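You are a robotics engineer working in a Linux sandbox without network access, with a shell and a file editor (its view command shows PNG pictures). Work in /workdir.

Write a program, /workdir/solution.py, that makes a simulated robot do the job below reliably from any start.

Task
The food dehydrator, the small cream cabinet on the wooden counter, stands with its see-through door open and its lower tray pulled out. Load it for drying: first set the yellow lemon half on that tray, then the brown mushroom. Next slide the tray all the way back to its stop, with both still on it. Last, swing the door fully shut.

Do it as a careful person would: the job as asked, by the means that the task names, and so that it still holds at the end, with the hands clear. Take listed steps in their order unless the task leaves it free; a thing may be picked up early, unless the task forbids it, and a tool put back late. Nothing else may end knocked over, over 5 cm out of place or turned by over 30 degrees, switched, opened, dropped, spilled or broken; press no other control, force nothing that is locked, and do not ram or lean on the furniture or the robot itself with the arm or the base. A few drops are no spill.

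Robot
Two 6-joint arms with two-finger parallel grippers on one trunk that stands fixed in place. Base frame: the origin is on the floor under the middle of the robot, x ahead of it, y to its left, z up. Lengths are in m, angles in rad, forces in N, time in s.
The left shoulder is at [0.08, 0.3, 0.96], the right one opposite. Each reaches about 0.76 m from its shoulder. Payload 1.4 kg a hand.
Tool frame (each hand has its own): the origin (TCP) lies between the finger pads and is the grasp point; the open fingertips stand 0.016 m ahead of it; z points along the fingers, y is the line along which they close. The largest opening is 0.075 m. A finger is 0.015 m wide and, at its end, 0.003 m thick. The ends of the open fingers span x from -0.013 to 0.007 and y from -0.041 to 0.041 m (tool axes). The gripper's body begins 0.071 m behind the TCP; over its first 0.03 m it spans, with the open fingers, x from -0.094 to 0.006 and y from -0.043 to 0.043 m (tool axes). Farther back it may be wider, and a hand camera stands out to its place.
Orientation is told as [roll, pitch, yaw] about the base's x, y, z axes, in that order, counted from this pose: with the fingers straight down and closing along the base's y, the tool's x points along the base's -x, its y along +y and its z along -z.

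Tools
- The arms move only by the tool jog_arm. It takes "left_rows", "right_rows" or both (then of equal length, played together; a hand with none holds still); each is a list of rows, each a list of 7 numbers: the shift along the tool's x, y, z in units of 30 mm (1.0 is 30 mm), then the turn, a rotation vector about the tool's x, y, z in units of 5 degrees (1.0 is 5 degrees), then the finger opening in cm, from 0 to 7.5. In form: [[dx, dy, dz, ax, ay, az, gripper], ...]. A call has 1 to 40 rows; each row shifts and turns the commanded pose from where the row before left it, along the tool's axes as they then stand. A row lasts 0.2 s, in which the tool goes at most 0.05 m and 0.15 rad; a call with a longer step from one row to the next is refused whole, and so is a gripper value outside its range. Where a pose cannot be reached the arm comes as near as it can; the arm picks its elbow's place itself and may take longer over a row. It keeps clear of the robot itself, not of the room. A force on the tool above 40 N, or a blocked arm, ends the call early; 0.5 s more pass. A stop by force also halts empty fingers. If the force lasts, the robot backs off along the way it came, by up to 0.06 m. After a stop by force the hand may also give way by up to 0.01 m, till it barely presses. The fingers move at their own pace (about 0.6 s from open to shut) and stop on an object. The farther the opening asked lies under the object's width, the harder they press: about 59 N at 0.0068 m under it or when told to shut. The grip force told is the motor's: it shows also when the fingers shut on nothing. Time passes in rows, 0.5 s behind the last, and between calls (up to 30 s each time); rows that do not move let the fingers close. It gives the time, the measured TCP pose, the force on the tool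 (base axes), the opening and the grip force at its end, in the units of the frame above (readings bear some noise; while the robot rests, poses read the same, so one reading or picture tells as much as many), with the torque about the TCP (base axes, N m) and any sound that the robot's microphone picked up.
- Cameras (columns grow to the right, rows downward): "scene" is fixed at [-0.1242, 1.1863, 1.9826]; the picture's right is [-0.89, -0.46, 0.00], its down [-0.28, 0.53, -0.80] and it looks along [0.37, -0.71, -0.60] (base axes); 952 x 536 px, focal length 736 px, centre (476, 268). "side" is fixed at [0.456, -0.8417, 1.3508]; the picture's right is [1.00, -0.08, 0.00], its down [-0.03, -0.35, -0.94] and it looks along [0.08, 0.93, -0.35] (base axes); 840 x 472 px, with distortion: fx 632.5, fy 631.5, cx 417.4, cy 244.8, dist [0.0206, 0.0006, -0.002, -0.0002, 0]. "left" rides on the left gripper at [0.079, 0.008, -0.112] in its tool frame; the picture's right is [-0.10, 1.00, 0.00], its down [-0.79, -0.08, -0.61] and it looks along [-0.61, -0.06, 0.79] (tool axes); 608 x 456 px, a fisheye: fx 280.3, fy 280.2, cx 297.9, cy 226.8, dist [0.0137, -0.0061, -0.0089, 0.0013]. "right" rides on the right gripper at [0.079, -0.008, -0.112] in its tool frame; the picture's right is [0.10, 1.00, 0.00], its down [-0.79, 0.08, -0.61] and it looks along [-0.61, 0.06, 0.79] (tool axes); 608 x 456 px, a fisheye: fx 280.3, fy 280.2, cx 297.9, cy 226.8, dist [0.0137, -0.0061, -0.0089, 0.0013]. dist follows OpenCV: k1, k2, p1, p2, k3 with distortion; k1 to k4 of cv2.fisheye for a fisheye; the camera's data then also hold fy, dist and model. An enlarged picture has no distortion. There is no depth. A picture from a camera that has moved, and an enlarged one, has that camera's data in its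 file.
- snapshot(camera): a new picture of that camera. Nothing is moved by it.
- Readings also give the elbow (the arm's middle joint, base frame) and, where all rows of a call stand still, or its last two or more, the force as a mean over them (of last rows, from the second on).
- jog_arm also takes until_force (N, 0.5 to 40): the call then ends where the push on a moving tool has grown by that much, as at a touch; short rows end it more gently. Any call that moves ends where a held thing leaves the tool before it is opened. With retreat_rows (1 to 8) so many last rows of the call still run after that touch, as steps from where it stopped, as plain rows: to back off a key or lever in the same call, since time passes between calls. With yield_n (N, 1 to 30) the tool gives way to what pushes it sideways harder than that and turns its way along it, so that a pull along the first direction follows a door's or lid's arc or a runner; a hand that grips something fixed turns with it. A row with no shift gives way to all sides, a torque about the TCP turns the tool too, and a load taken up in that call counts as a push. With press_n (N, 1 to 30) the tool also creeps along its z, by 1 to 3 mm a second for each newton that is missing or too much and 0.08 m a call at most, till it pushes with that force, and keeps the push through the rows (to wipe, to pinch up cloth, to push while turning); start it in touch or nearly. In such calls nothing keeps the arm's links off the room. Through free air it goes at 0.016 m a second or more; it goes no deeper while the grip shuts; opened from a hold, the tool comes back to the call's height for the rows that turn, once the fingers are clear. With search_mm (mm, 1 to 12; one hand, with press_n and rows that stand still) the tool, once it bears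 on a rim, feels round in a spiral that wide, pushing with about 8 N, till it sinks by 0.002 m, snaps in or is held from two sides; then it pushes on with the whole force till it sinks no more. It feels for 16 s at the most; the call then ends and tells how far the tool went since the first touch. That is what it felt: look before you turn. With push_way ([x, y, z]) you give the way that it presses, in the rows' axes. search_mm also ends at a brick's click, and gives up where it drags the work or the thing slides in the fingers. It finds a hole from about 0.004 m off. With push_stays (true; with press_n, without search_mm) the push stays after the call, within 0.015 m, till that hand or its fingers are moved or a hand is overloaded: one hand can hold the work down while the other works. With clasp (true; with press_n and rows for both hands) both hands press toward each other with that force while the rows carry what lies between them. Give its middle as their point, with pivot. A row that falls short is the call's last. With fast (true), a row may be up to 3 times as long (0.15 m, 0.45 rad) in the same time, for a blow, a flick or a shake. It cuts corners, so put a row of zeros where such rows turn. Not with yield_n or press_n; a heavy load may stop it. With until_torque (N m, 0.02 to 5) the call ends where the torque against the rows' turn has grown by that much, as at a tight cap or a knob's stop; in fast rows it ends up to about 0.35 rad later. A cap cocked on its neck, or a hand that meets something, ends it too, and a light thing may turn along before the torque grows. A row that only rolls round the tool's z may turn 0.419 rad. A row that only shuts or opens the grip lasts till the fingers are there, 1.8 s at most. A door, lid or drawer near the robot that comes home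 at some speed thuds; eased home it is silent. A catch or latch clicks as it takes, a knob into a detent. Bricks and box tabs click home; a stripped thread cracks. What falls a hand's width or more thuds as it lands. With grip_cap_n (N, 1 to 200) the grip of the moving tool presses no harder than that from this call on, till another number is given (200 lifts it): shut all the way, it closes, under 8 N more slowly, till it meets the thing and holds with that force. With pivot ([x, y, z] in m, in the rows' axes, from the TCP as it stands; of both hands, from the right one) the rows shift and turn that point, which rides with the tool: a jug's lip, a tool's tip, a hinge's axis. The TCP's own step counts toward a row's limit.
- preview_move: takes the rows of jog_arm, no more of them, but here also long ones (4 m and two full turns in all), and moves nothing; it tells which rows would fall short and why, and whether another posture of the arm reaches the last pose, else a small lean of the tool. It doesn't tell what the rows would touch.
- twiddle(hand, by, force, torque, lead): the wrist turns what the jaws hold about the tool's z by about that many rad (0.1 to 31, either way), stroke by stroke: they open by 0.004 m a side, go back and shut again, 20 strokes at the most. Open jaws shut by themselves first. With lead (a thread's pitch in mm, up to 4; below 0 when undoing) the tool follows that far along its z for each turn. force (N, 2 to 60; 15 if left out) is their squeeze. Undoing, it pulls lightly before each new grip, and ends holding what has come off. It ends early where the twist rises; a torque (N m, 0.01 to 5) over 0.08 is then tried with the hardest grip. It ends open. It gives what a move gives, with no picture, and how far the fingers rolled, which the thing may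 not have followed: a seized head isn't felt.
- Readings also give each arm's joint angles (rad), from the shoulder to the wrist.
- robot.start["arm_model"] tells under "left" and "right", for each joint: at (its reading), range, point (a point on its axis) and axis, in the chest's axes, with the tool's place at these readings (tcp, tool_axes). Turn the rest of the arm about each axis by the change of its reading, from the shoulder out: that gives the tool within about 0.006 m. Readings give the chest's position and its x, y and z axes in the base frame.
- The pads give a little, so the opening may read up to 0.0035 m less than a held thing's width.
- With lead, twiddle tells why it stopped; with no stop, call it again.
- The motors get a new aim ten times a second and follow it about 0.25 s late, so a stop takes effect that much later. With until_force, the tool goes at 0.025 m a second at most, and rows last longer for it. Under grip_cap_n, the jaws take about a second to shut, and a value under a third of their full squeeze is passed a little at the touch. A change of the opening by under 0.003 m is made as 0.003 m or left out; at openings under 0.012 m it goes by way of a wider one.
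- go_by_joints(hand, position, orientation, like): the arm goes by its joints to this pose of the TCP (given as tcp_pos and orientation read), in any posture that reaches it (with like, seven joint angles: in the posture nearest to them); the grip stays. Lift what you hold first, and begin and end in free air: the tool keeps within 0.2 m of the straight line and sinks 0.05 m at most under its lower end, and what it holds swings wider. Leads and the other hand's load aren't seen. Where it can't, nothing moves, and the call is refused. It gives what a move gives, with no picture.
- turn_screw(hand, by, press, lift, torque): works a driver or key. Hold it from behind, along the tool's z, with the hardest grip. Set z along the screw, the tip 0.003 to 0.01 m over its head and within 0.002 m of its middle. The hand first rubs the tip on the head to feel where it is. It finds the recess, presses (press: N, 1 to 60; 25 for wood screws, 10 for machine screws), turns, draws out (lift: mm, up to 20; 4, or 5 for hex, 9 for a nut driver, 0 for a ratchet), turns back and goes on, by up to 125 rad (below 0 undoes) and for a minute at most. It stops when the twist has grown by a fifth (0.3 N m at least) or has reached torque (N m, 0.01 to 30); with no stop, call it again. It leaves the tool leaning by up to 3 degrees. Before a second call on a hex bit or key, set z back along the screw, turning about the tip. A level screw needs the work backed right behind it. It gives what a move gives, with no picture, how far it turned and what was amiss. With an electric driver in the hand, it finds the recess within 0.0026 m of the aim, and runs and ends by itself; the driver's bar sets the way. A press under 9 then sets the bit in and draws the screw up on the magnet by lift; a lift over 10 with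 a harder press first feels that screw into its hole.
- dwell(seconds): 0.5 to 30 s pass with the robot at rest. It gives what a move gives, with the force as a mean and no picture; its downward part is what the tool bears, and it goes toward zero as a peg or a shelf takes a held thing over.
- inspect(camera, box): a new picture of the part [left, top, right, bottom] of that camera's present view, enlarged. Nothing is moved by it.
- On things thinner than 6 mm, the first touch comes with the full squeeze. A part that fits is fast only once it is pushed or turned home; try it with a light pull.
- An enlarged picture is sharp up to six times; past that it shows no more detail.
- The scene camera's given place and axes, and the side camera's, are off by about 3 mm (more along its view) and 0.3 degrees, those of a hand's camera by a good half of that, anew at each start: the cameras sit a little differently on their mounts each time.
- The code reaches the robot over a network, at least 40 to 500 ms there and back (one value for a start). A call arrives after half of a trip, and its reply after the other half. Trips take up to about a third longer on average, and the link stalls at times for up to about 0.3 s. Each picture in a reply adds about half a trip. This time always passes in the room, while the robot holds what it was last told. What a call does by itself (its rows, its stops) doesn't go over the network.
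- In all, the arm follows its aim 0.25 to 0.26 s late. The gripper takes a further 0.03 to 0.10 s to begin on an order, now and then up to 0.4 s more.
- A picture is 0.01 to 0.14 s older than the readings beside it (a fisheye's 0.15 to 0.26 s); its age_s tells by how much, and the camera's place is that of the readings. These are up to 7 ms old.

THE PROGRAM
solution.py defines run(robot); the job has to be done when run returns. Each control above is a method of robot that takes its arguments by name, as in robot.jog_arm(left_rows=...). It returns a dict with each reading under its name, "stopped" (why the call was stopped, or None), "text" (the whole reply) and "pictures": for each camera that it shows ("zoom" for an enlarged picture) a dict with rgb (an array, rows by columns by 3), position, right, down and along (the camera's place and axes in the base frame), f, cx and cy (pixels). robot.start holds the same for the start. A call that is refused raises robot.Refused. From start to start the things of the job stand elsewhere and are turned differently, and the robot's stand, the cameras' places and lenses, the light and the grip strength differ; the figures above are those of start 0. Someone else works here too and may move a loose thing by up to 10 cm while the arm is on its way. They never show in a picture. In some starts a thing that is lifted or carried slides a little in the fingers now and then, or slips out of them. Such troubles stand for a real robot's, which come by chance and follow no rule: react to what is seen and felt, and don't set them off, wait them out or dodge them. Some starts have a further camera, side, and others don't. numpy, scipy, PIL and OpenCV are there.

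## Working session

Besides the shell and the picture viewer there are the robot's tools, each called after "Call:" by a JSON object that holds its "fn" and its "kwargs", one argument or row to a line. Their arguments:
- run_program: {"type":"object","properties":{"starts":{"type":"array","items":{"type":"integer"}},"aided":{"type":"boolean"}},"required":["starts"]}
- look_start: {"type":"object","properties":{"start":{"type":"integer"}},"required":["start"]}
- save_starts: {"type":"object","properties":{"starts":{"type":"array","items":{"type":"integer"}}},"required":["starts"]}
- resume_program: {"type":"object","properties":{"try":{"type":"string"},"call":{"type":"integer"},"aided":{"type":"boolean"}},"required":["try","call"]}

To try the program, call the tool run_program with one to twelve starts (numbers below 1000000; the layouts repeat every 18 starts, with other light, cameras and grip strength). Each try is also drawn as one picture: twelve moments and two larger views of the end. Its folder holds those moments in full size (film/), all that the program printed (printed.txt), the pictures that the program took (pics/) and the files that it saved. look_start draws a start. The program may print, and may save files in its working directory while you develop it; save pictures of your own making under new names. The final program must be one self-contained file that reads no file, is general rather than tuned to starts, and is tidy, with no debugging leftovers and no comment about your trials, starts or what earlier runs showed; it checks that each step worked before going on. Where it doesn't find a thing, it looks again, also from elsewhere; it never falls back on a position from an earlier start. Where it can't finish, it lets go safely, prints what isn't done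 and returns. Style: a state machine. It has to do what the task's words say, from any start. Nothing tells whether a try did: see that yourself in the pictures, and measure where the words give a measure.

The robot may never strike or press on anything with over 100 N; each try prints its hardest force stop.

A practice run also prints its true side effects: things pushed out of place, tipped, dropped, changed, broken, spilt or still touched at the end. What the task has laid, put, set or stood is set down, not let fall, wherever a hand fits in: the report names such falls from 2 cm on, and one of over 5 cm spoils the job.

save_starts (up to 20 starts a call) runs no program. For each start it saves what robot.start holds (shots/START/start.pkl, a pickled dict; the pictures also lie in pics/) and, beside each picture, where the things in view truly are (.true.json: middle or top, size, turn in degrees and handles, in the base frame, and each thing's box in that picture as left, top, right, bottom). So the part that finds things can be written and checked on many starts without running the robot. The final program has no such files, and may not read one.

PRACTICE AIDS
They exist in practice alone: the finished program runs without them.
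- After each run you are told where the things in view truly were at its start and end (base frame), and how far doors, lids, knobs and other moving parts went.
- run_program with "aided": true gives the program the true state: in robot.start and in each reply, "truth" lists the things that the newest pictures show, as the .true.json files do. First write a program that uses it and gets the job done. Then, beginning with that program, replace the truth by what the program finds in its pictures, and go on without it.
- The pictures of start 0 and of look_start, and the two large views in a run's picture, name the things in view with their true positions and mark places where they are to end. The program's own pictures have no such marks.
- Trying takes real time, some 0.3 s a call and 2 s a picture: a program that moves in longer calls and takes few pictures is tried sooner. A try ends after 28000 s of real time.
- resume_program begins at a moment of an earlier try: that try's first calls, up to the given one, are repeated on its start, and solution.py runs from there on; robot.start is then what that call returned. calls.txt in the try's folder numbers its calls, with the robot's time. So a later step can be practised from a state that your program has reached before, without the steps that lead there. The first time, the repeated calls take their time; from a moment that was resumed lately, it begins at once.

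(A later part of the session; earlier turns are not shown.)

View /workdir/runs/045_start178/film.png

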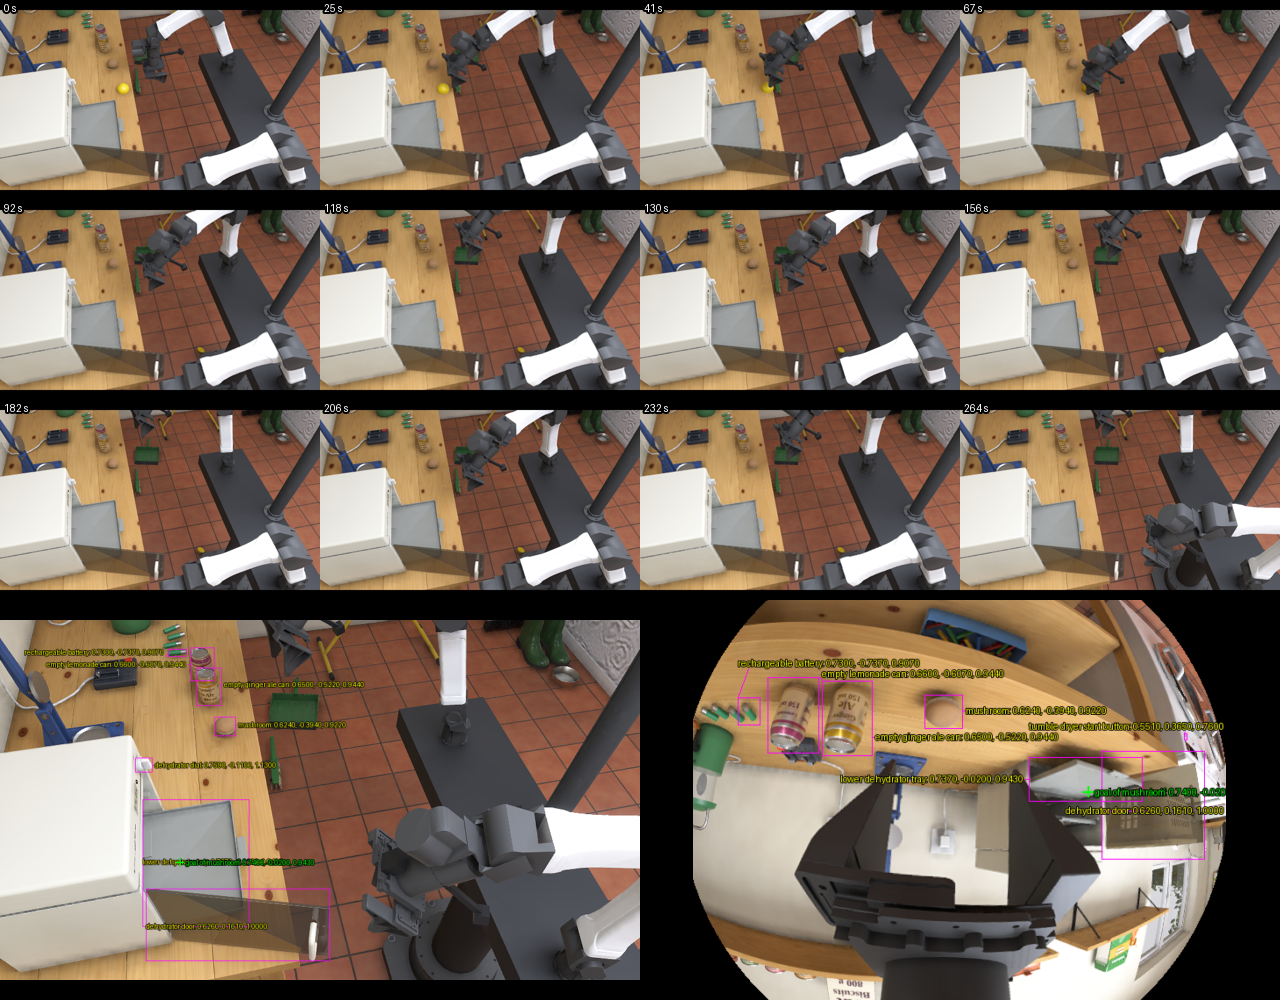

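```bash
cd /workdir/dev; wc -l src/*; cat src/00_head.py src/10_arm.py
```

```text
  187 src/00_head.py
  100 src/10_arm.py
  144 src/20_view.py
  203 src/30_cabinet.py
  246 src/40_things.py
  193 src/50_control.py
  276 src/60_plan.py
  344 src/80_job.py
 1693 total
"""Load the food dehydrator: lemon half, then mushroom, on the lower tray; tray in; door shut.

The fixed cameras find the cabinet, the food and what stands in the way. The motors' readings
miss the hand's true pose by millimetres and degrees, so every grasp, set-down and push is
aimed with the hand's own camera. The job itself is the state machine in class Job.

Cabinet frame: the origin is on the counter under the middle of the cabinet's front face,
X points into the cabinet, Y to the left as seen from the front, Z up. Lengths are in m.
"""
from collections import Counter
from contextlib import suppress
from dataclasses import dataclass, replace
from itertools import product
from typing import Callable, NamedTuple

import cv2
import numpy as np
from scipy.linalg import block_diag
from scipy.spatial.transform import Rotation

# ------------------------------------------------------------------ sizes of things

COUNTER_HEIGHT = 0.90
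COUNTER_AHEAD, COUNTER_BESIDE = 0.225, 0.225    # its top runs on this far before the cabinet and left of its middle
CABINET_DEPTH, CABINET_HALF_WIDTH, CABINET_HEIGHT = 0.26, 0.14, 0.26
CABINET_WALL, CAVITY_TOP = 0.01, 0.19
TRAY_DEPTH, TRAY_HALF_WIDTH = 0.212, 0.124
TRAY_BOTTOM, TRAY_MESH, TRAY_RIM = 0.040, 0.043, 0.050
TRAY_HOME = 0.024                   # X of a tray's front rim when it is at its stop
TRAY_TRAVEL = 0.17
TRAY_SPACING = 0.075                # the upper tray lies this much higher
TAB_DEPTH, TAB_HALF_WIDTH, TAB_BOTTOM = 0.02, 0.03, 0.045
HINGE = np.array([-0.007, 0.138, 0.0])
DOOR_WIDTH, DOOR_TOP, DOOR_HALF_THICKNESS = 0.276, 0.195, 0.003
DOOR_WIDEST = np.radians(110)
HANDLE_RADIUS, HANDLE_STANDOFF = 0.254, 0.036

UP = np.array([0.0, 0.0, 1.0])
RANDOM = np.random.default_rng(0)


# ------------------------------------------------------------------ geometry

FINGERS_DOWN = np.diag([-1.0, 1.0, -1.0])


def unit(v):
    return v / (np.linalg.norm(v, axis=-1, keepdims=True) + 1e-12)


def turn(rotvec):
    return Rotation.from_rotvec(rotvec).as_matrix()


def rotvec(matrix):
    return Rotation.from_matrix(matrix).as_rotvec()


def combinations(*values):
    return [grid.ravel() for grid in np.meshgrid(*values, indexing="ij")]


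def places(middle, axes, *spans):
    """A grid of places about a point; each span is (from, to, step) along one of the axes."""
    grid = combinations(*(np.arange(low, high + 1e-6, step) for low, high, step in spans))
    return middle + np.stack(grid, 1) @ axes.T[:len(spans)]


def heading(yaw):
    yaw = np.asarray(yaw, float)
    return np.stack([np.cos(yaw), np.sin(yaw), np.zeros_like(yaw)], -1)


def tool_axes(yaw, tilt, roll=0.0):
    """Tool axes with the fingers raised by `tilt` from straight down toward the heading `yaw`."""
    yaw, tilt, roll = np.broadcast_arrays(yaw, tilt, roll)
    angles = np.stack([yaw, -tilt, -roll], -1).reshape(-1, 3)
    axes = Rotation.from_euler("ZYZ", angles).as_matrix() @ FINGERS_DOWN
    return axes.reshape(yaw.shape + (3, 3))


@dataclass(frozen=True)
class Box:
    """A box from `low` to `high` in a frame that stands at `origin`, turned by `yaw`."""
    origin: np.ndarray
    yaw: float
    low: tuple
    high: tuple

    def local(self, points):
        return (points - self.origin) @ turn(UP * self.yaw)

    def distance(self, points):
        p = self.local(points)
        out = np.maximum(np.array(self.low) - p, p - np.array(self.high))
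        return np.linalg.norm(np.maximum(out, 0), axis=-1) + np.minimum(out.max(-1), 0)

    def hides(self, eye, points):
        """Whether the box lies between the eye and each of the points."""
        start = self.local(eye)
        way = self.local(points) - start + 1e-12
        a = (np.array(self.low) + 5e-4 - start) / way
        b = (np.array(self.high) - 5e-4 - start) / way
        enter, leave = np.minimum(a, b).max(-1), np.maximum(a, b).min(-1)
        return (enter < leave) & (enter < 1) & (leave > 0)


@dataclass(frozen=True)
class Post:
    """An upright cylinder that stands at `foot`."""
    foot: np.ndarray
    radius: float
    height: float

    def distance(self, points):
        p = points - self.foot
        side = np.hypot(p[..., 0], p[..., 1]) - self.radius
        end = np.maximum(p[..., 2] - self.height, -p[..., 2])
        return np.hypot(np.maximum(side, 0), np.maximum(end, 0)) + np.minimum(np.maximum(side, end), 0)


@dataclass(frozen=True)
class Balls:
    centres: np.ndarray
    radii: np.ndarray

    def distance(self, points):
        squares = np.sum(points ** 2, -1)[..., None] - 2 * points @ self.centres.T + np.sum(self.centres ** 2, -1)
        return (np.sqrt(np.maximum(squares, 0)) - self.radii).min(-1)


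@dataclass(frozen=True)
class Cabinet:
    """Where the dehydrator stands, how far its lower tray is out and its door is open."""
    origin: np.ndarray
    yaw: float = 0.0
    tray_out: float = TRAY_TRAVEL
    door_angle: float = DOOR_WIDEST

    @property
    def axes(self):
        return turn(UP * self.yaw)

    @property
    def tray_front(self):
        return TRAY_HOME - self.tray_out

    def point(self, local):
        return self.origin + np.asarray(local) @ self.axes.T

    def local(self, points):
        return (points - self.origin) @ self.axes

    def at_tray_height(self, points):
        return self.local(points)[..., 2] > TRAY_MESH / 2

    def box(self, low, high):
        return Box(self.origin, self.yaw, low, high)

    def shell(self):
        d, w, t = CABINET_DEPTH, CABINET_HALF_WIDTH, CABINET_WALL
        return [self.box((0, -w, CAVITY_TOP), (d, w, CABINET_HEIGHT)),
                self.box((0, -w, 0), (d, t - w, CAVITY_TOP + t)),
                self.box((0, w - t, 0), (d, w, CAVITY_TOP + t)),
                self.box((d - t, -w, 0), (d, w, CAVITY_TOP + t))]

    def tray(self, upper=False):
        """The tray's plate and its tab."""
        x, z = (TRAY_HOME, TRAY_SPACING) if upper else (self.tray_front, 0.0)
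        return [self.box((x, -TRAY_HALF_WIDTH, z + TRAY_BOTTOM), (x + TRAY_DEPTH, TRAY_HALF_WIDTH, z + TRAY_RIM)),
                self.box((x - TAB_DEPTH, -TAB_HALF_WIDTH, z + TAB_BOTTOM), (x, TAB_HALF_WIDTH, z + TRAY_RIM))]

    def door(self):
        """The pane and its handle, in a frame whose -Y runs along the door and -X out of it."""
        hinge, yaw, t = self.point(HINGE), self.yaw - self.door_angle, DOOR_HALF_THICKNESS
        return [Box(hinge, yaw, (-t, -DOOR_WIDTH, 0.003), (t, 0, DOOR_TOP)),
                Box(hinge, yaw, (-HANDLE_STANDOFF, -HANDLE_RADIUS - 0.006, 0.055), (0, 0.006 - HANDLE_RADIUS, 0.145))]

    def dial(self):
        return self.box((-0.024, -0.11, 0.21), (0, -0.07, 0.25))

    def counter(self, piled=0.0):
        return self.box((-COUNTER_AHEAD, -2.0, -1.0), (0.5, COUNTER_BESIDE, piled))

    def off_limits(self):
        """The room past the counter's end, where other furniture stands."""
        return [self.box((-0.25, 0.35, -1.0), (0.5, 2.0, -0.03)), self.box((-0.17, 0.40, -0.03), (0.5, 2.0, 0.22))]


# ------------------------------------------------------------------ the arm's reach and bulk

SHOULDER_OFFSET, UPPER_ARM, FOREARM, WRIST_LINK = 0.02, 0.264, 0.2522, 0.0741
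ELBOW_STRAIGHT = 0.2402             # the elbow's reading with the arm stretched
WRIST_IN_TOOL = np.array([-0.0443, 0.0, -0.166])
CAMERA_IN_TOOL = np.array([0.079, 0.0, -0.112])
WIDE_OPEN = 0.075

# Balls (x, y, z, radius) in the tool frame; a finger's y counts from its inner face.
FINGER_BALLS = np.array([
    [0.002, 0.002, 0.013, 0.003], [-0.008, 0.002, 0.013, 0.003],
    [0.003, 0.003, 0.000, 0.004], [-0.011, 0.003, 0.000, 0.004],
    [0.003, 0.006, -0.017, 0.006], [-0.017, 0.005, -0.017, 0.006],
    [0.003, 0.010, -0.036, 0.010], [-0.027, 0.008, -0.036, 0.009],
    [0.002, 0.018, -0.058, 0.013], [-0.025, 0.016, -0.058, 0.013],
    [-0.050, 0.008, -0.060, 0.010], [-0.075, 0.005, -0.063, 0.009]])
BODY_BALLS = np.array(
    [[x, y, -0.083, 0.014] for x in (-0.082, -0.056, -0.03, -0.005) for y in (-0.032, 0.0, 0.032)]
    + [[-0.044, 0.0, z, 0.031] for z in (-0.115, -0.14, -0.165, -0.19)])
CAMERA_BALLS = np.array([[x, 0.0, -0.123, 0.007] for x in (0.0, 0.02, 0.04, 0.06)]
                        + [[0.085, y, -0.120, 0.0125] for y in (-0.007, 0.007)])


def finger_balls(opening):
    one = FINGER_BALLS + [0, opening / 2, 0, 0]
    return np.vstack([one, one * [1, -1, 1, 1]])


def tip_corners(opening):
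    return np.array([[x, y * (opening / 2 + 0.003), 0.016] for x in (-0.013, 0.007) for y in (-1, 1)])


class Posture(NamedTuple):
    spare: np.ndarray               # reach in hand (m); below 0 where the pose can't be taken
    shoulder: np.ndarray
    elbow: np.ndarray
    knuckle: np.ndarray
    wrist: np.ndarray
    sideways: np.ndarray            # axis of the shoulder, elbow and knuckle
    across: np.ndarray              # axis of the wrist's swing


class Kinematics:
    """Closed-form reach of one arm, for many tool poses at once."""

    def __init__(self, start, hand):
        model = start["arm_model"][hand]
        chest = np.array(start["chest position"])
        points = np.array(model["point"])
        self.base = chest + [points[0, 0], points[0, 1], points[1, 2]]
        self.limits = np.array(model["range"])[[1, 3, 4, 5, 6]]

    def solve(self, tcp, axes):
        wrist = tcp + axes @ WRIST_IN_TOOL
        outward = unit((wrist - self.base) * [1, 1, 0])
        sideways = np.cross(UP, outward)
        x, y, z = axes[..., 0], axes[..., 1], axes[..., 2]
        swing = np.sum(z * sideways, -1)
        link = unit(z - swing[..., None] * sideways)
        across = np.cross(sideways, link)
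        knuckle = wrist - WRIST_LINK * link
        shoulder = self.base + SHOULDER_OFFSET * outward
        length = np.linalg.norm(knuckle - shoulder, axis=-1)

        def inner(a, b, c):
            return np.arccos(np.clip((a * a + b * b - c * c) / (2 * a * b), -1, 1))

        def from_upright(v):
            return np.arctan2(np.sum(v * outward, -1), v[..., 2])

        lean = from_upright(knuckle - shoulder) - inner(UPPER_ARM, length, FOREARM)
        bend = np.pi - inner(UPPER_ARM, FOREARM, length) + ELBOW_STRAIGHT
        pitch = (from_upright(link) - lean - bend + np.pi) % (2 * np.pi) - np.pi
        roll = np.arctan2(np.sum(y * across, -1), np.sum(x * across, -1))
        joints = np.stack([lean, bend, pitch, np.pi / 2 + np.arcsin(np.clip(swing, -1, 1)), roll], -1)
        room = np.minimum(joints - self.limits[:, 0], self.limits[:, 1] - joints).min(-1)
        spare = np.minimum(UPPER_ARM + FOREARM - length, 0.15 * room)
        elbow = shoulder + UPPER_ARM * (np.sin(lean)[..., None] * outward + np.cos(lean)[..., None] * UP)
        return Posture(spare, shoulder, elbow, knuckle, wrist, sideways, across)

    def balls(self, tcp, axes, opening):
        """Centres and radii of the balls that stand for the fingers, the hand and the arm, in that order."""
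        hand = np.vstack([finger_balls(opening), BODY_BALLS, CAMERA_BALLS])
        at = self.solve(tcp, axes)
        links = [at.wrist - 0.072 * at.across, at.knuckle, at.elbow]
        links += [at.elbow + k * (at.knuckle - at.elbow) for k in (0.2, 0.4, 0.6, 0.8)]
        links += [at.shoulder + k * (at.elbow - at.shoulder) for k in (0.2, 0.5, 0.8)]
        placed = tcp[..., None, :] + hand[:, :3] @ np.swapaxes(axes, -1, -2)
        return (np.concatenate([placed, np.stack(links, -2)], -2),
                np.concatenate([hand[:, 3], [0.042, 0.045, 0.06] + [0.05] * 7]))

    def effect(self, tcp, axes):
        """How small errors of the six joints and of the arm's stand turn (rows 0-2) and shift the tool."""
        at = self.solve(tcp, axes)
        joints = [(UP, self.base), (at.sideways, at.shoulder), (at.sideways, at.elbow),
                  (at.sideways, at.knuckle), (at.across, at.wrist), (axes[:, 2], at.wrist)]
        columns = [np.concatenate([axis, np.cross(axis, tcp - point)]) for axis, point in joints]
        return np.hstack([np.array(columns).T, np.eye(6)[:, 3:]])
```

```bash
cd /workdir/dev; cat src/80_job.py
```

```text
# ------------------------------------------------------------------ the job

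FOOD = (LEMON, MUSHROOM)            # in the order in which they go on the tray
# Where the hands wait and look from: a place in the cabinet's frame, then heading and tilt in degrees.
LOOKOUTS = [((-0.30, -0.26, 0.17), 10, 42), ((-0.28, -0.12, 0.14), 5, 44), ((-0.30, -0.40, 0.17), 15, 40)]
INTO_CABINET = 1                    # the lookout that shows the whole tray when it is in
LEFT_LOOKOUT = ((-0.34, 0.22, 0.17), -20, 45)
LOADING_TRAVEL = 0.08               # the tray has to be out this far to be loaded
KNUCKLE_FORCE = 15.0                # squeeze of the empty fingers while they push
MOST_VISITS = 16


class Job:
    """The state machine. Each state is a method that returns the next state, or None at the end."""

    def __init__(self, robot):
        self.robot = robot
        readings = dict(robot.start)
        self.arms = self.left, self.right = [Arm(robot, hand, readings) for hand in ("left", "right")]
        self.watching = [name for name in robot.start["pictures"] if name in FIXED_CAMERAS]
        self.cameras = {}           # fixed cameras: name -> (whole view, its small turn and shift)
        self.cabinet = self.cans = None
        self.food = {}              # kind -> where it lies, as long as it could be in an arm's way
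        self.on_tray = dict.fromkeys(FOOD, False)
        self.lookout = self.vain_looks = self.tray_presses = self.door_presses = 0
        self.tried = {kind: [] for kind in FOOD}        # the hand's axes at each go for this food
        self.kind = self.grasp = self.load = self.placing = None
        self.tray_in = self.door_shut = False

    def run(self):
        state, visits = self.locate, Counter()
        while state:
            visits[state] += 1
            if visits[state] > MOST_VISITS:
                state = self.give_up
            try:
                state = state()
            except Blocked as trouble:
                print(trouble)
                state = self.recover

    # ---- looking and moving

    def fixed_view(self, picture):
        view = View(picture)
        for arm in self.arms:
            view.block(*arm.balls(), 0.012)
        return view

    def close_ups(self, low, high):
        """Enlarged pictures of a box in the cabinet's frame, from the fixed cameras that see it."""
        corners = self.cabinet.point(np.stack(combinations(*zip(low, high)), 1))
        views = []
        for name, (whole, error) in self.cameras.items():
            uv = np.clip(whole.project(corners), 0, [whole.width, whole.height])
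            if np.ptp(uv, axis=0).min() > 40:
                box = [int(edge) for edge in (*uv.min(0), *uv.max(0))]
                picture = self.robot.inspect(camera=name, box=box)["pictures"]["zoom"]
                views.append(self.fixed_view(moved(picture, turn(error[:3]), picture["position"] + error[3:])))
        return views

    def look(self, arm):
        """Take a hand picture and sight the cabinet in it; returns the view and whether that worked."""
        picture = arm.snapshot()
        view = arm.view(picture)
        if arm is self.right and self.load:
            view.block([self.load.at(arm.pose()).middle], [self.load.kind.radius], 0.004)
        sighted = arm.sight(view, self.cabinet)
        return arm.view(picture), sighted

    def solids(self, arm, without=()):
        """All that the arm has to keep clear of, but for the counter, the lower tray and the door."""
        cabinet = self.cabinet
        fixed = cabinet.shell() + cabinet.tray(upper=True) + [cabinet.dial()] + cabinet.off_limits()
        cans = [cabinet.counter(piled=CAN_HEIGHT)] if self.cans is None else self.cans
        food = [food.bulk() for kind, food in self.food.items() if kind not in without]
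        return fixed + cans + food + [other.bulk() for other in self.arms if other is not arm]

    def move(self, arm, goal, within=0.005):
        load = self.load if arm is self.right else None
        solids = self.solids(arm) + [self.cabinet.counter()] + self.cabinet.tray() + self.cabinet.door()
        arm.go(plan_path(arm, goal, solids, load), CAREFUL if load else FREE, within)

    def withdraw(self, arm):
        """Bring the hand to where it is out of the way and has a view of the cabinet."""
        spot, yaw, tilt = LEFT_LOOKOUT if arm is self.left else LOOKOUTS[self.lookout % len(LOOKOUTS)]
        goal = self.cabinet.point(spot), tool_axes(self.cabinet.yaw + np.radians(yaw), np.radians(tilt))
        if arm.miss(goal) > 0.03:
            self.move(arm, goal, 0.02)

    def find(self, views, kind):
        """Note where this food is; returns whether it was seen."""
        food, score = find_food(views, self.cabinet, kind, self.cans, self.on_tray[kind])
        if score < 0.4:
            return False
        self.food[kind], self.on_tray[kind] = food, self.cabinet.at_tray_height(food.foot)
        return True

    def plan_placing(self, load):
        solids = self.solids(self.right, without=[load.kind]) + [self.cabinet.counter()] + self.cabinet.door()
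        waiting = [kind for kind in FOOD if kind is not load.kind and not self.on_tray[kind]]
        return plan_placing(self.right, load, self.cabinet, solids, *waiting)

    def spot(self, view, food):
        """Where a hand picture shows the food, or None. If the other food hides it, it is taken to be where it was."""
        for other in self.food.values():
            nearer = np.linalg.norm(other.middle - view.eye) < np.linalg.norm(food.middle - view.eye)
            if nearer and other.kind is not food.kind:
                view.block([other.middle], [other.kind.radius], 0.004)
                if view.shows(view.project(food.kind.outline(food.middle, food.axis, view.eye, 24)[0])).mean() < 0.5:
                    return food
        return spot_food(view, self.cabinet, food)

    def check_load(self, view):
        """See where the food sits in the fingers now, as it may have slid."""
        arm = self.right
        if not arm.holds:
            raise Blocked(f"the {self.kind.name} has slipped out")
        tcp, axes = arm.pose()
        food = self.spot(view, self.load.at((tcp, axes)))
        if food:
            self.load = replace(self.load, middle=(food.middle - tcp) @ axes)

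    # ---- states

    def locate(self):
        """Find the cabinet and its open door."""
        views = {name: self.fixed_view(self.robot.snapshot(camera=name)["pictures"][name]) if name in FIXED_CAMERAS
                 else self.right.view(self.right.snapshot()) for name in self.watching}
        guess = self.cabinet or search_cabinet(list(views.values()), self.robot.start["chest position"])
        cabinet, errors, share = refine_cabinet(list(views.values()), guess)
        if share < 0.55:
            return self.survey if self.cabinet else self.look_around
        self.cabinet = cabinet
        self.cameras = {name: (views[name], error) for name, error in zip(views, errors) if name in FIXED_CAMERAS}
        views = self.close_ups((-0.3, 0.0, 0.0), (0.0, 0.27, DOOR_TOP))
        self.cabinet = find_door(views, cabinet, DOOR_WIDEST - np.radians(np.arange(40)), bias=0.15)
        return self.survey

    def look_around(self):
        """Raise the right hand close to the chest, so that its camera can help to find the cabinet."""
        arm = self.right
        self.lookout += 1
        spot = arm.kinematics.base + [0.27, 0.06 * (self.lookout % 3), 0.16]
        above = np.array([*arm.pose()[0][:2], spot[2]]), arm.pose()[1]
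        arm.go([above, (spot, tool_axes(0.25, np.radians(42)))], FREE, 0.02)
        self.watching = sorted({*self.watching, "right"})
        return self.locate

    def survey(self):
        """Look over the counter and the tray, and choose the next step by what is seen."""
        self.withdraw(self.right)
        view, sighted = self.look(self.right)
        if not sighted:
            return self.look_again
        views = [view] + self.close_ups((-COUNTER_AHEAD, -0.62, 0.0), (0.05, 0.13, 0.05))
        self.cabinet = find_tray(views, self.cabinet)
        self.cans = find_cans(views, self.cabinet)
        seen = [kind for kind in FOOD if self.find(views, kind)]
        self.kind = next((kind for kind in FOOD if not self.on_tray[kind]), None)
        if len(seen) < len(FOOD) and (self.vain_looks < len(LOOKOUTS) or self.kind not in [*seen, None]):
            return self.look_again
        self.vain_looks = 0
        if self.kind:
            return self.approach if self.cabinet.tray_out > LOADING_TRAVEL else self.give_up
        self.tray_in = self.tray_presses > 0 and self.cabinet.tray_out < 0.003 * self.tray_presses
        return self.swing_door if self.tray_in else self.push_tray

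    def look_again(self):
        """Go to the next lookout and begin the search anew."""
        self.lookout += 1
        self.vain_looks += 1
        self.withdraw(self.right)
        return self.locate

    def approach(self):
        """Choose a grasp that also allows setting the food down, and bring the open hand before it."""
        arm, food, cabinet = self.right, self.food[self.kind], self.cabinet
        solids = self.solids(arm, without=[self.kind]) + cabinet.tray() + cabinet.door()
        grasps = plan_grasps(arm, food, cabinet.counter(), solids, self.tried[self.kind])
        self.grasp = max(sorted(grasps, key=lambda grasp: grasp.worth)[-5:],
                         key=lambda grasp: grasp.worth + min(grasp.merit, self.plan_placing(grasp.load).merit))
        self.tried[self.kind].append(self.grasp.axes)
        if self.grasp.merit < -0.003:
            print(f"no way to take the {self.kind.name}")
            return self.look_again
        arm.open_to(WIDE_OPEN if self.grasp.merit > 0.013 else self.kind.release)
        self.move(arm, shifted(self.grasp.pose(food), self.grasp.approach))
        return self.close_in

    def close_in(self):
        """Bring the fingers round the food, guided by the hand's camera."""
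        arm, approach, planned = self.right, self.grasp.approach, self.food[self.kind]
        food = self.spot(self.look(arm)[0], planned)
        if food is None or np.linalg.norm(food.middle - planned.middle) > 0.02:
            return self.survey
        length = np.linalg.norm(approach)
        for start, within in ((length, 0.005), (0.02, 0.006), (0.02, 0.009)):
            pose = self.grasp.pose(food)
            arm.go([shifted(pose, start * unit(approach))], CAREFUL, 0.01)
            arm.slide(pose, -unit(approach), [-0.45 * start, -0.2 * start, 0.0], CREEP)
            food = self.spot(arm.view(arm.snapshot()), food)
            if food is None:
                break
            self.food[self.kind] = food
            if np.linalg.norm(self.grasp.pose(food)[0] - arm.pose()[0]) < within:
                return self.take
        arm.follow([shifted(pose, approach)], CAREFUL)
        return self.survey

    def take(self):
        """Grip the food lightly and lift it a little."""
        arm, pose, approach = self.right, self.right.pose(), self.grasp.approach
        if not arm.grip(self.kind):
            arm.open_to(self.kind.release)
            arm.follow([shifted(pose, approach)], CAREFUL)
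            return self.survey
        self.load = Load.of(self.food.pop(self.kind), pose)
        arm.follow([shifted(pose, 0.008 * UP), shifted(pose, 0.6 * approach + 0.008 * UP)], CREEP)
        return self.carry

    def carry(self):
        """Bring the food, low over the counter, to just above a free spot on the tray."""
        arm = self.right
        self.check_load(self.look(arm)[0])
        self.placing = self.plan_placing(self.load)
        self.move(arm, shifted(resting_pose(self.load, self.placing.spot, self.placing.axes), HOVER * UP))
        return self.set_down

    def set_down(self):
        """Lower the food to the tray without pressing it on, which would tip it; let go and lift the hand off."""
        arm = self.right
        self.check_load(self.look(arm)[0])
        pose = resting_pose(self.load, self.placing.spot, self.placing.axes)
        arm.slide(pose, -UP, [-0.016, -0.008], CREEP)
        for _ in range(2):
            arm.aim = arm.reading()
            arm.follow([shifted(pose, 0.001 * UP)], GLIDE)
            if arm.pose()[0][2] < pose[0][2] + 0.004:
                break
        self.food[self.kind], self.load = self.load.at(arm.pose()), None
        self.on_tray[self.kind] = True
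        arm.open_to(self.kind.release)
        arm.follow([shifted(pose, HOVER * UP)], CREEP)
        return self.survey

    def push_tray(self):
        """Push the tray by its front rim, slowly so that the food stays as it is, until it goes no farther."""
        arm, cabinet = self.right, self.cabinet
        inward, travel = cabinet.axes[:, 0], max(cabinet.tray_out, 0.0)
        home = plan_push(arm, cabinet, self.solids(arm, without=FOOD) + [cabinet.counter()] + cabinet.door())
        arm.open_to(PUSH_OPENING)
        self.move(arm, shifted(home, -(travel + RUN_UP) * inward))
        self.look(arm)
        arm.slide(home, inward, [-travel - 0.022, -travel - 0.011], CREEP)
        for depth in [*np.arange(0.015 - travel, -0.03, 0.06), -0.008]:
            arm.follow([shifted(home, depth * inward)], GLIDE)
            if abs(arm.pose()[0][2] - home[0][2]) > 0.008:
                print("the fingertips have slipped off the tray's rim")
                break
        else:
            depth = arm.press(home, inward, 0.002 + 0.001 * self.tray_presses)
            self.tray_presses += abs(depth) < 0.012
        self.cabinet, self.food = replace(cabinet, tray_out=max(-depth, 0.0)), {}
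        arm.go([shifted(home, (depth - 0.06) * inward)], CAREFUL, 0.01)
        arm.open_to(WIDE_OPEN)
        self.lookout = INTO_CABINET
        self.withdraw(arm)
        return self.locate

    def swing_door(self):
        """Push the door toward shut with the arm that gets it farthest."""
        cabinet = self.cabinet
        swings = [plan_swing(arm, cabinet, self.solids(arm) + [cabinet.counter()]) for arm in self.arms]
        arm, poses, end_angle, _ = max(swings, key=lambda swing: swing.merit)
        inward = heading(cabinet.yaw - end_angle)
        if len(poses) < 3:
            raise Blocked("no way to push the door")
        arm.shut(KNUCKLE_FORCE)
        self.move(arm, poses[0], 0.01)
        self.look(arm)
        if end_angle > 0:
            arm.follow(poses, CAREFUL)
        else:
            arm.follow(poses[:-1], CAREFUL)
            arm.follow([shifted(poses[-1], -0.008 * inward)], GLIDE)
            arm.press(poses[-1], inward, 0.003)
            self.door_presses += 1
        arm.follow([shifted(poses[-1], -0.04 * inward)], CAREFUL)
        self.cabinet = replace(cabinet, door_angle=end_angle)
        self.withdraw(arm)
        return self.check_door

    def check_door(self):
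        """See how far the door stands open. If its catch wasn't heard, it is pressed once more."""
        views = [self.look(arm)[0] for arm in self.arms] + self.close_ups((-0.2, -0.15, 0.0), (0.0, 0.15, DOOR_TOP))
        self.cabinet = find_door(views, self.cabinet, np.arange(0, DOOR_WIDEST, np.radians(0.5)))
        for arm in self.arms:
            self.withdraw(arm)
        latched = self.left.clicks or self.right.clicks or self.door_presses > 1
        self.door_shut = bool(latched) and self.cabinet.door_angle < np.radians(1.2)
        return None if self.door_shut else self.swing_door

    def recover(self):
        """After a stop or a slip, go on from what is left."""
        arm = self.right
        if self.cabinet is None:
            return self.give_up
        if self.tray_in:
            return self.check_door
        if self.load:
            arm.follow([shifted(arm.pose(), 0.012 * UP)], CREEP)
            if arm.holds:
                return self.carry
            self.load = None
            arm.open_to(self.kind.release)
        return self.survey

    def give_up(self):
        """Set down what is held, take the hands away and tell what is left undone."""
        arm = self.right
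        with suppress(Blocked):
            if self.load and arm.holds:
                foot = self.load.at(arm.pose()).foot
                over_tray = self.cabinet.tray()[0].hides(foot, foot - UP)
                drop = self.cabinet.local(foot)[2] - over_tray * TRAY_MESH
                arm.follow([shifted(arm.pose(), -drop * UP)], CREEP)
        with suppress(Blocked):
            if self.load:
                self.load = None
                arm.open_to(WIDE_OPEN)
                arm.follow([shifted(arm.pose(), HOVER * UP)], CREEP)
        for arm in self.arms if self.cabinet else []:
            with suppress(Blocked):
                self.withdraw(arm)
        steps = {f"{kind.name} on the tray": self.on_tray[kind] for kind in FOOD}
        steps.update({"tray slid in": self.tray_in, "door shut": self.door_shut})
        print("Not done:", ", ".join(step for step, done in steps.items() if not done))


def run(robot):
    Job(robot).run()
```

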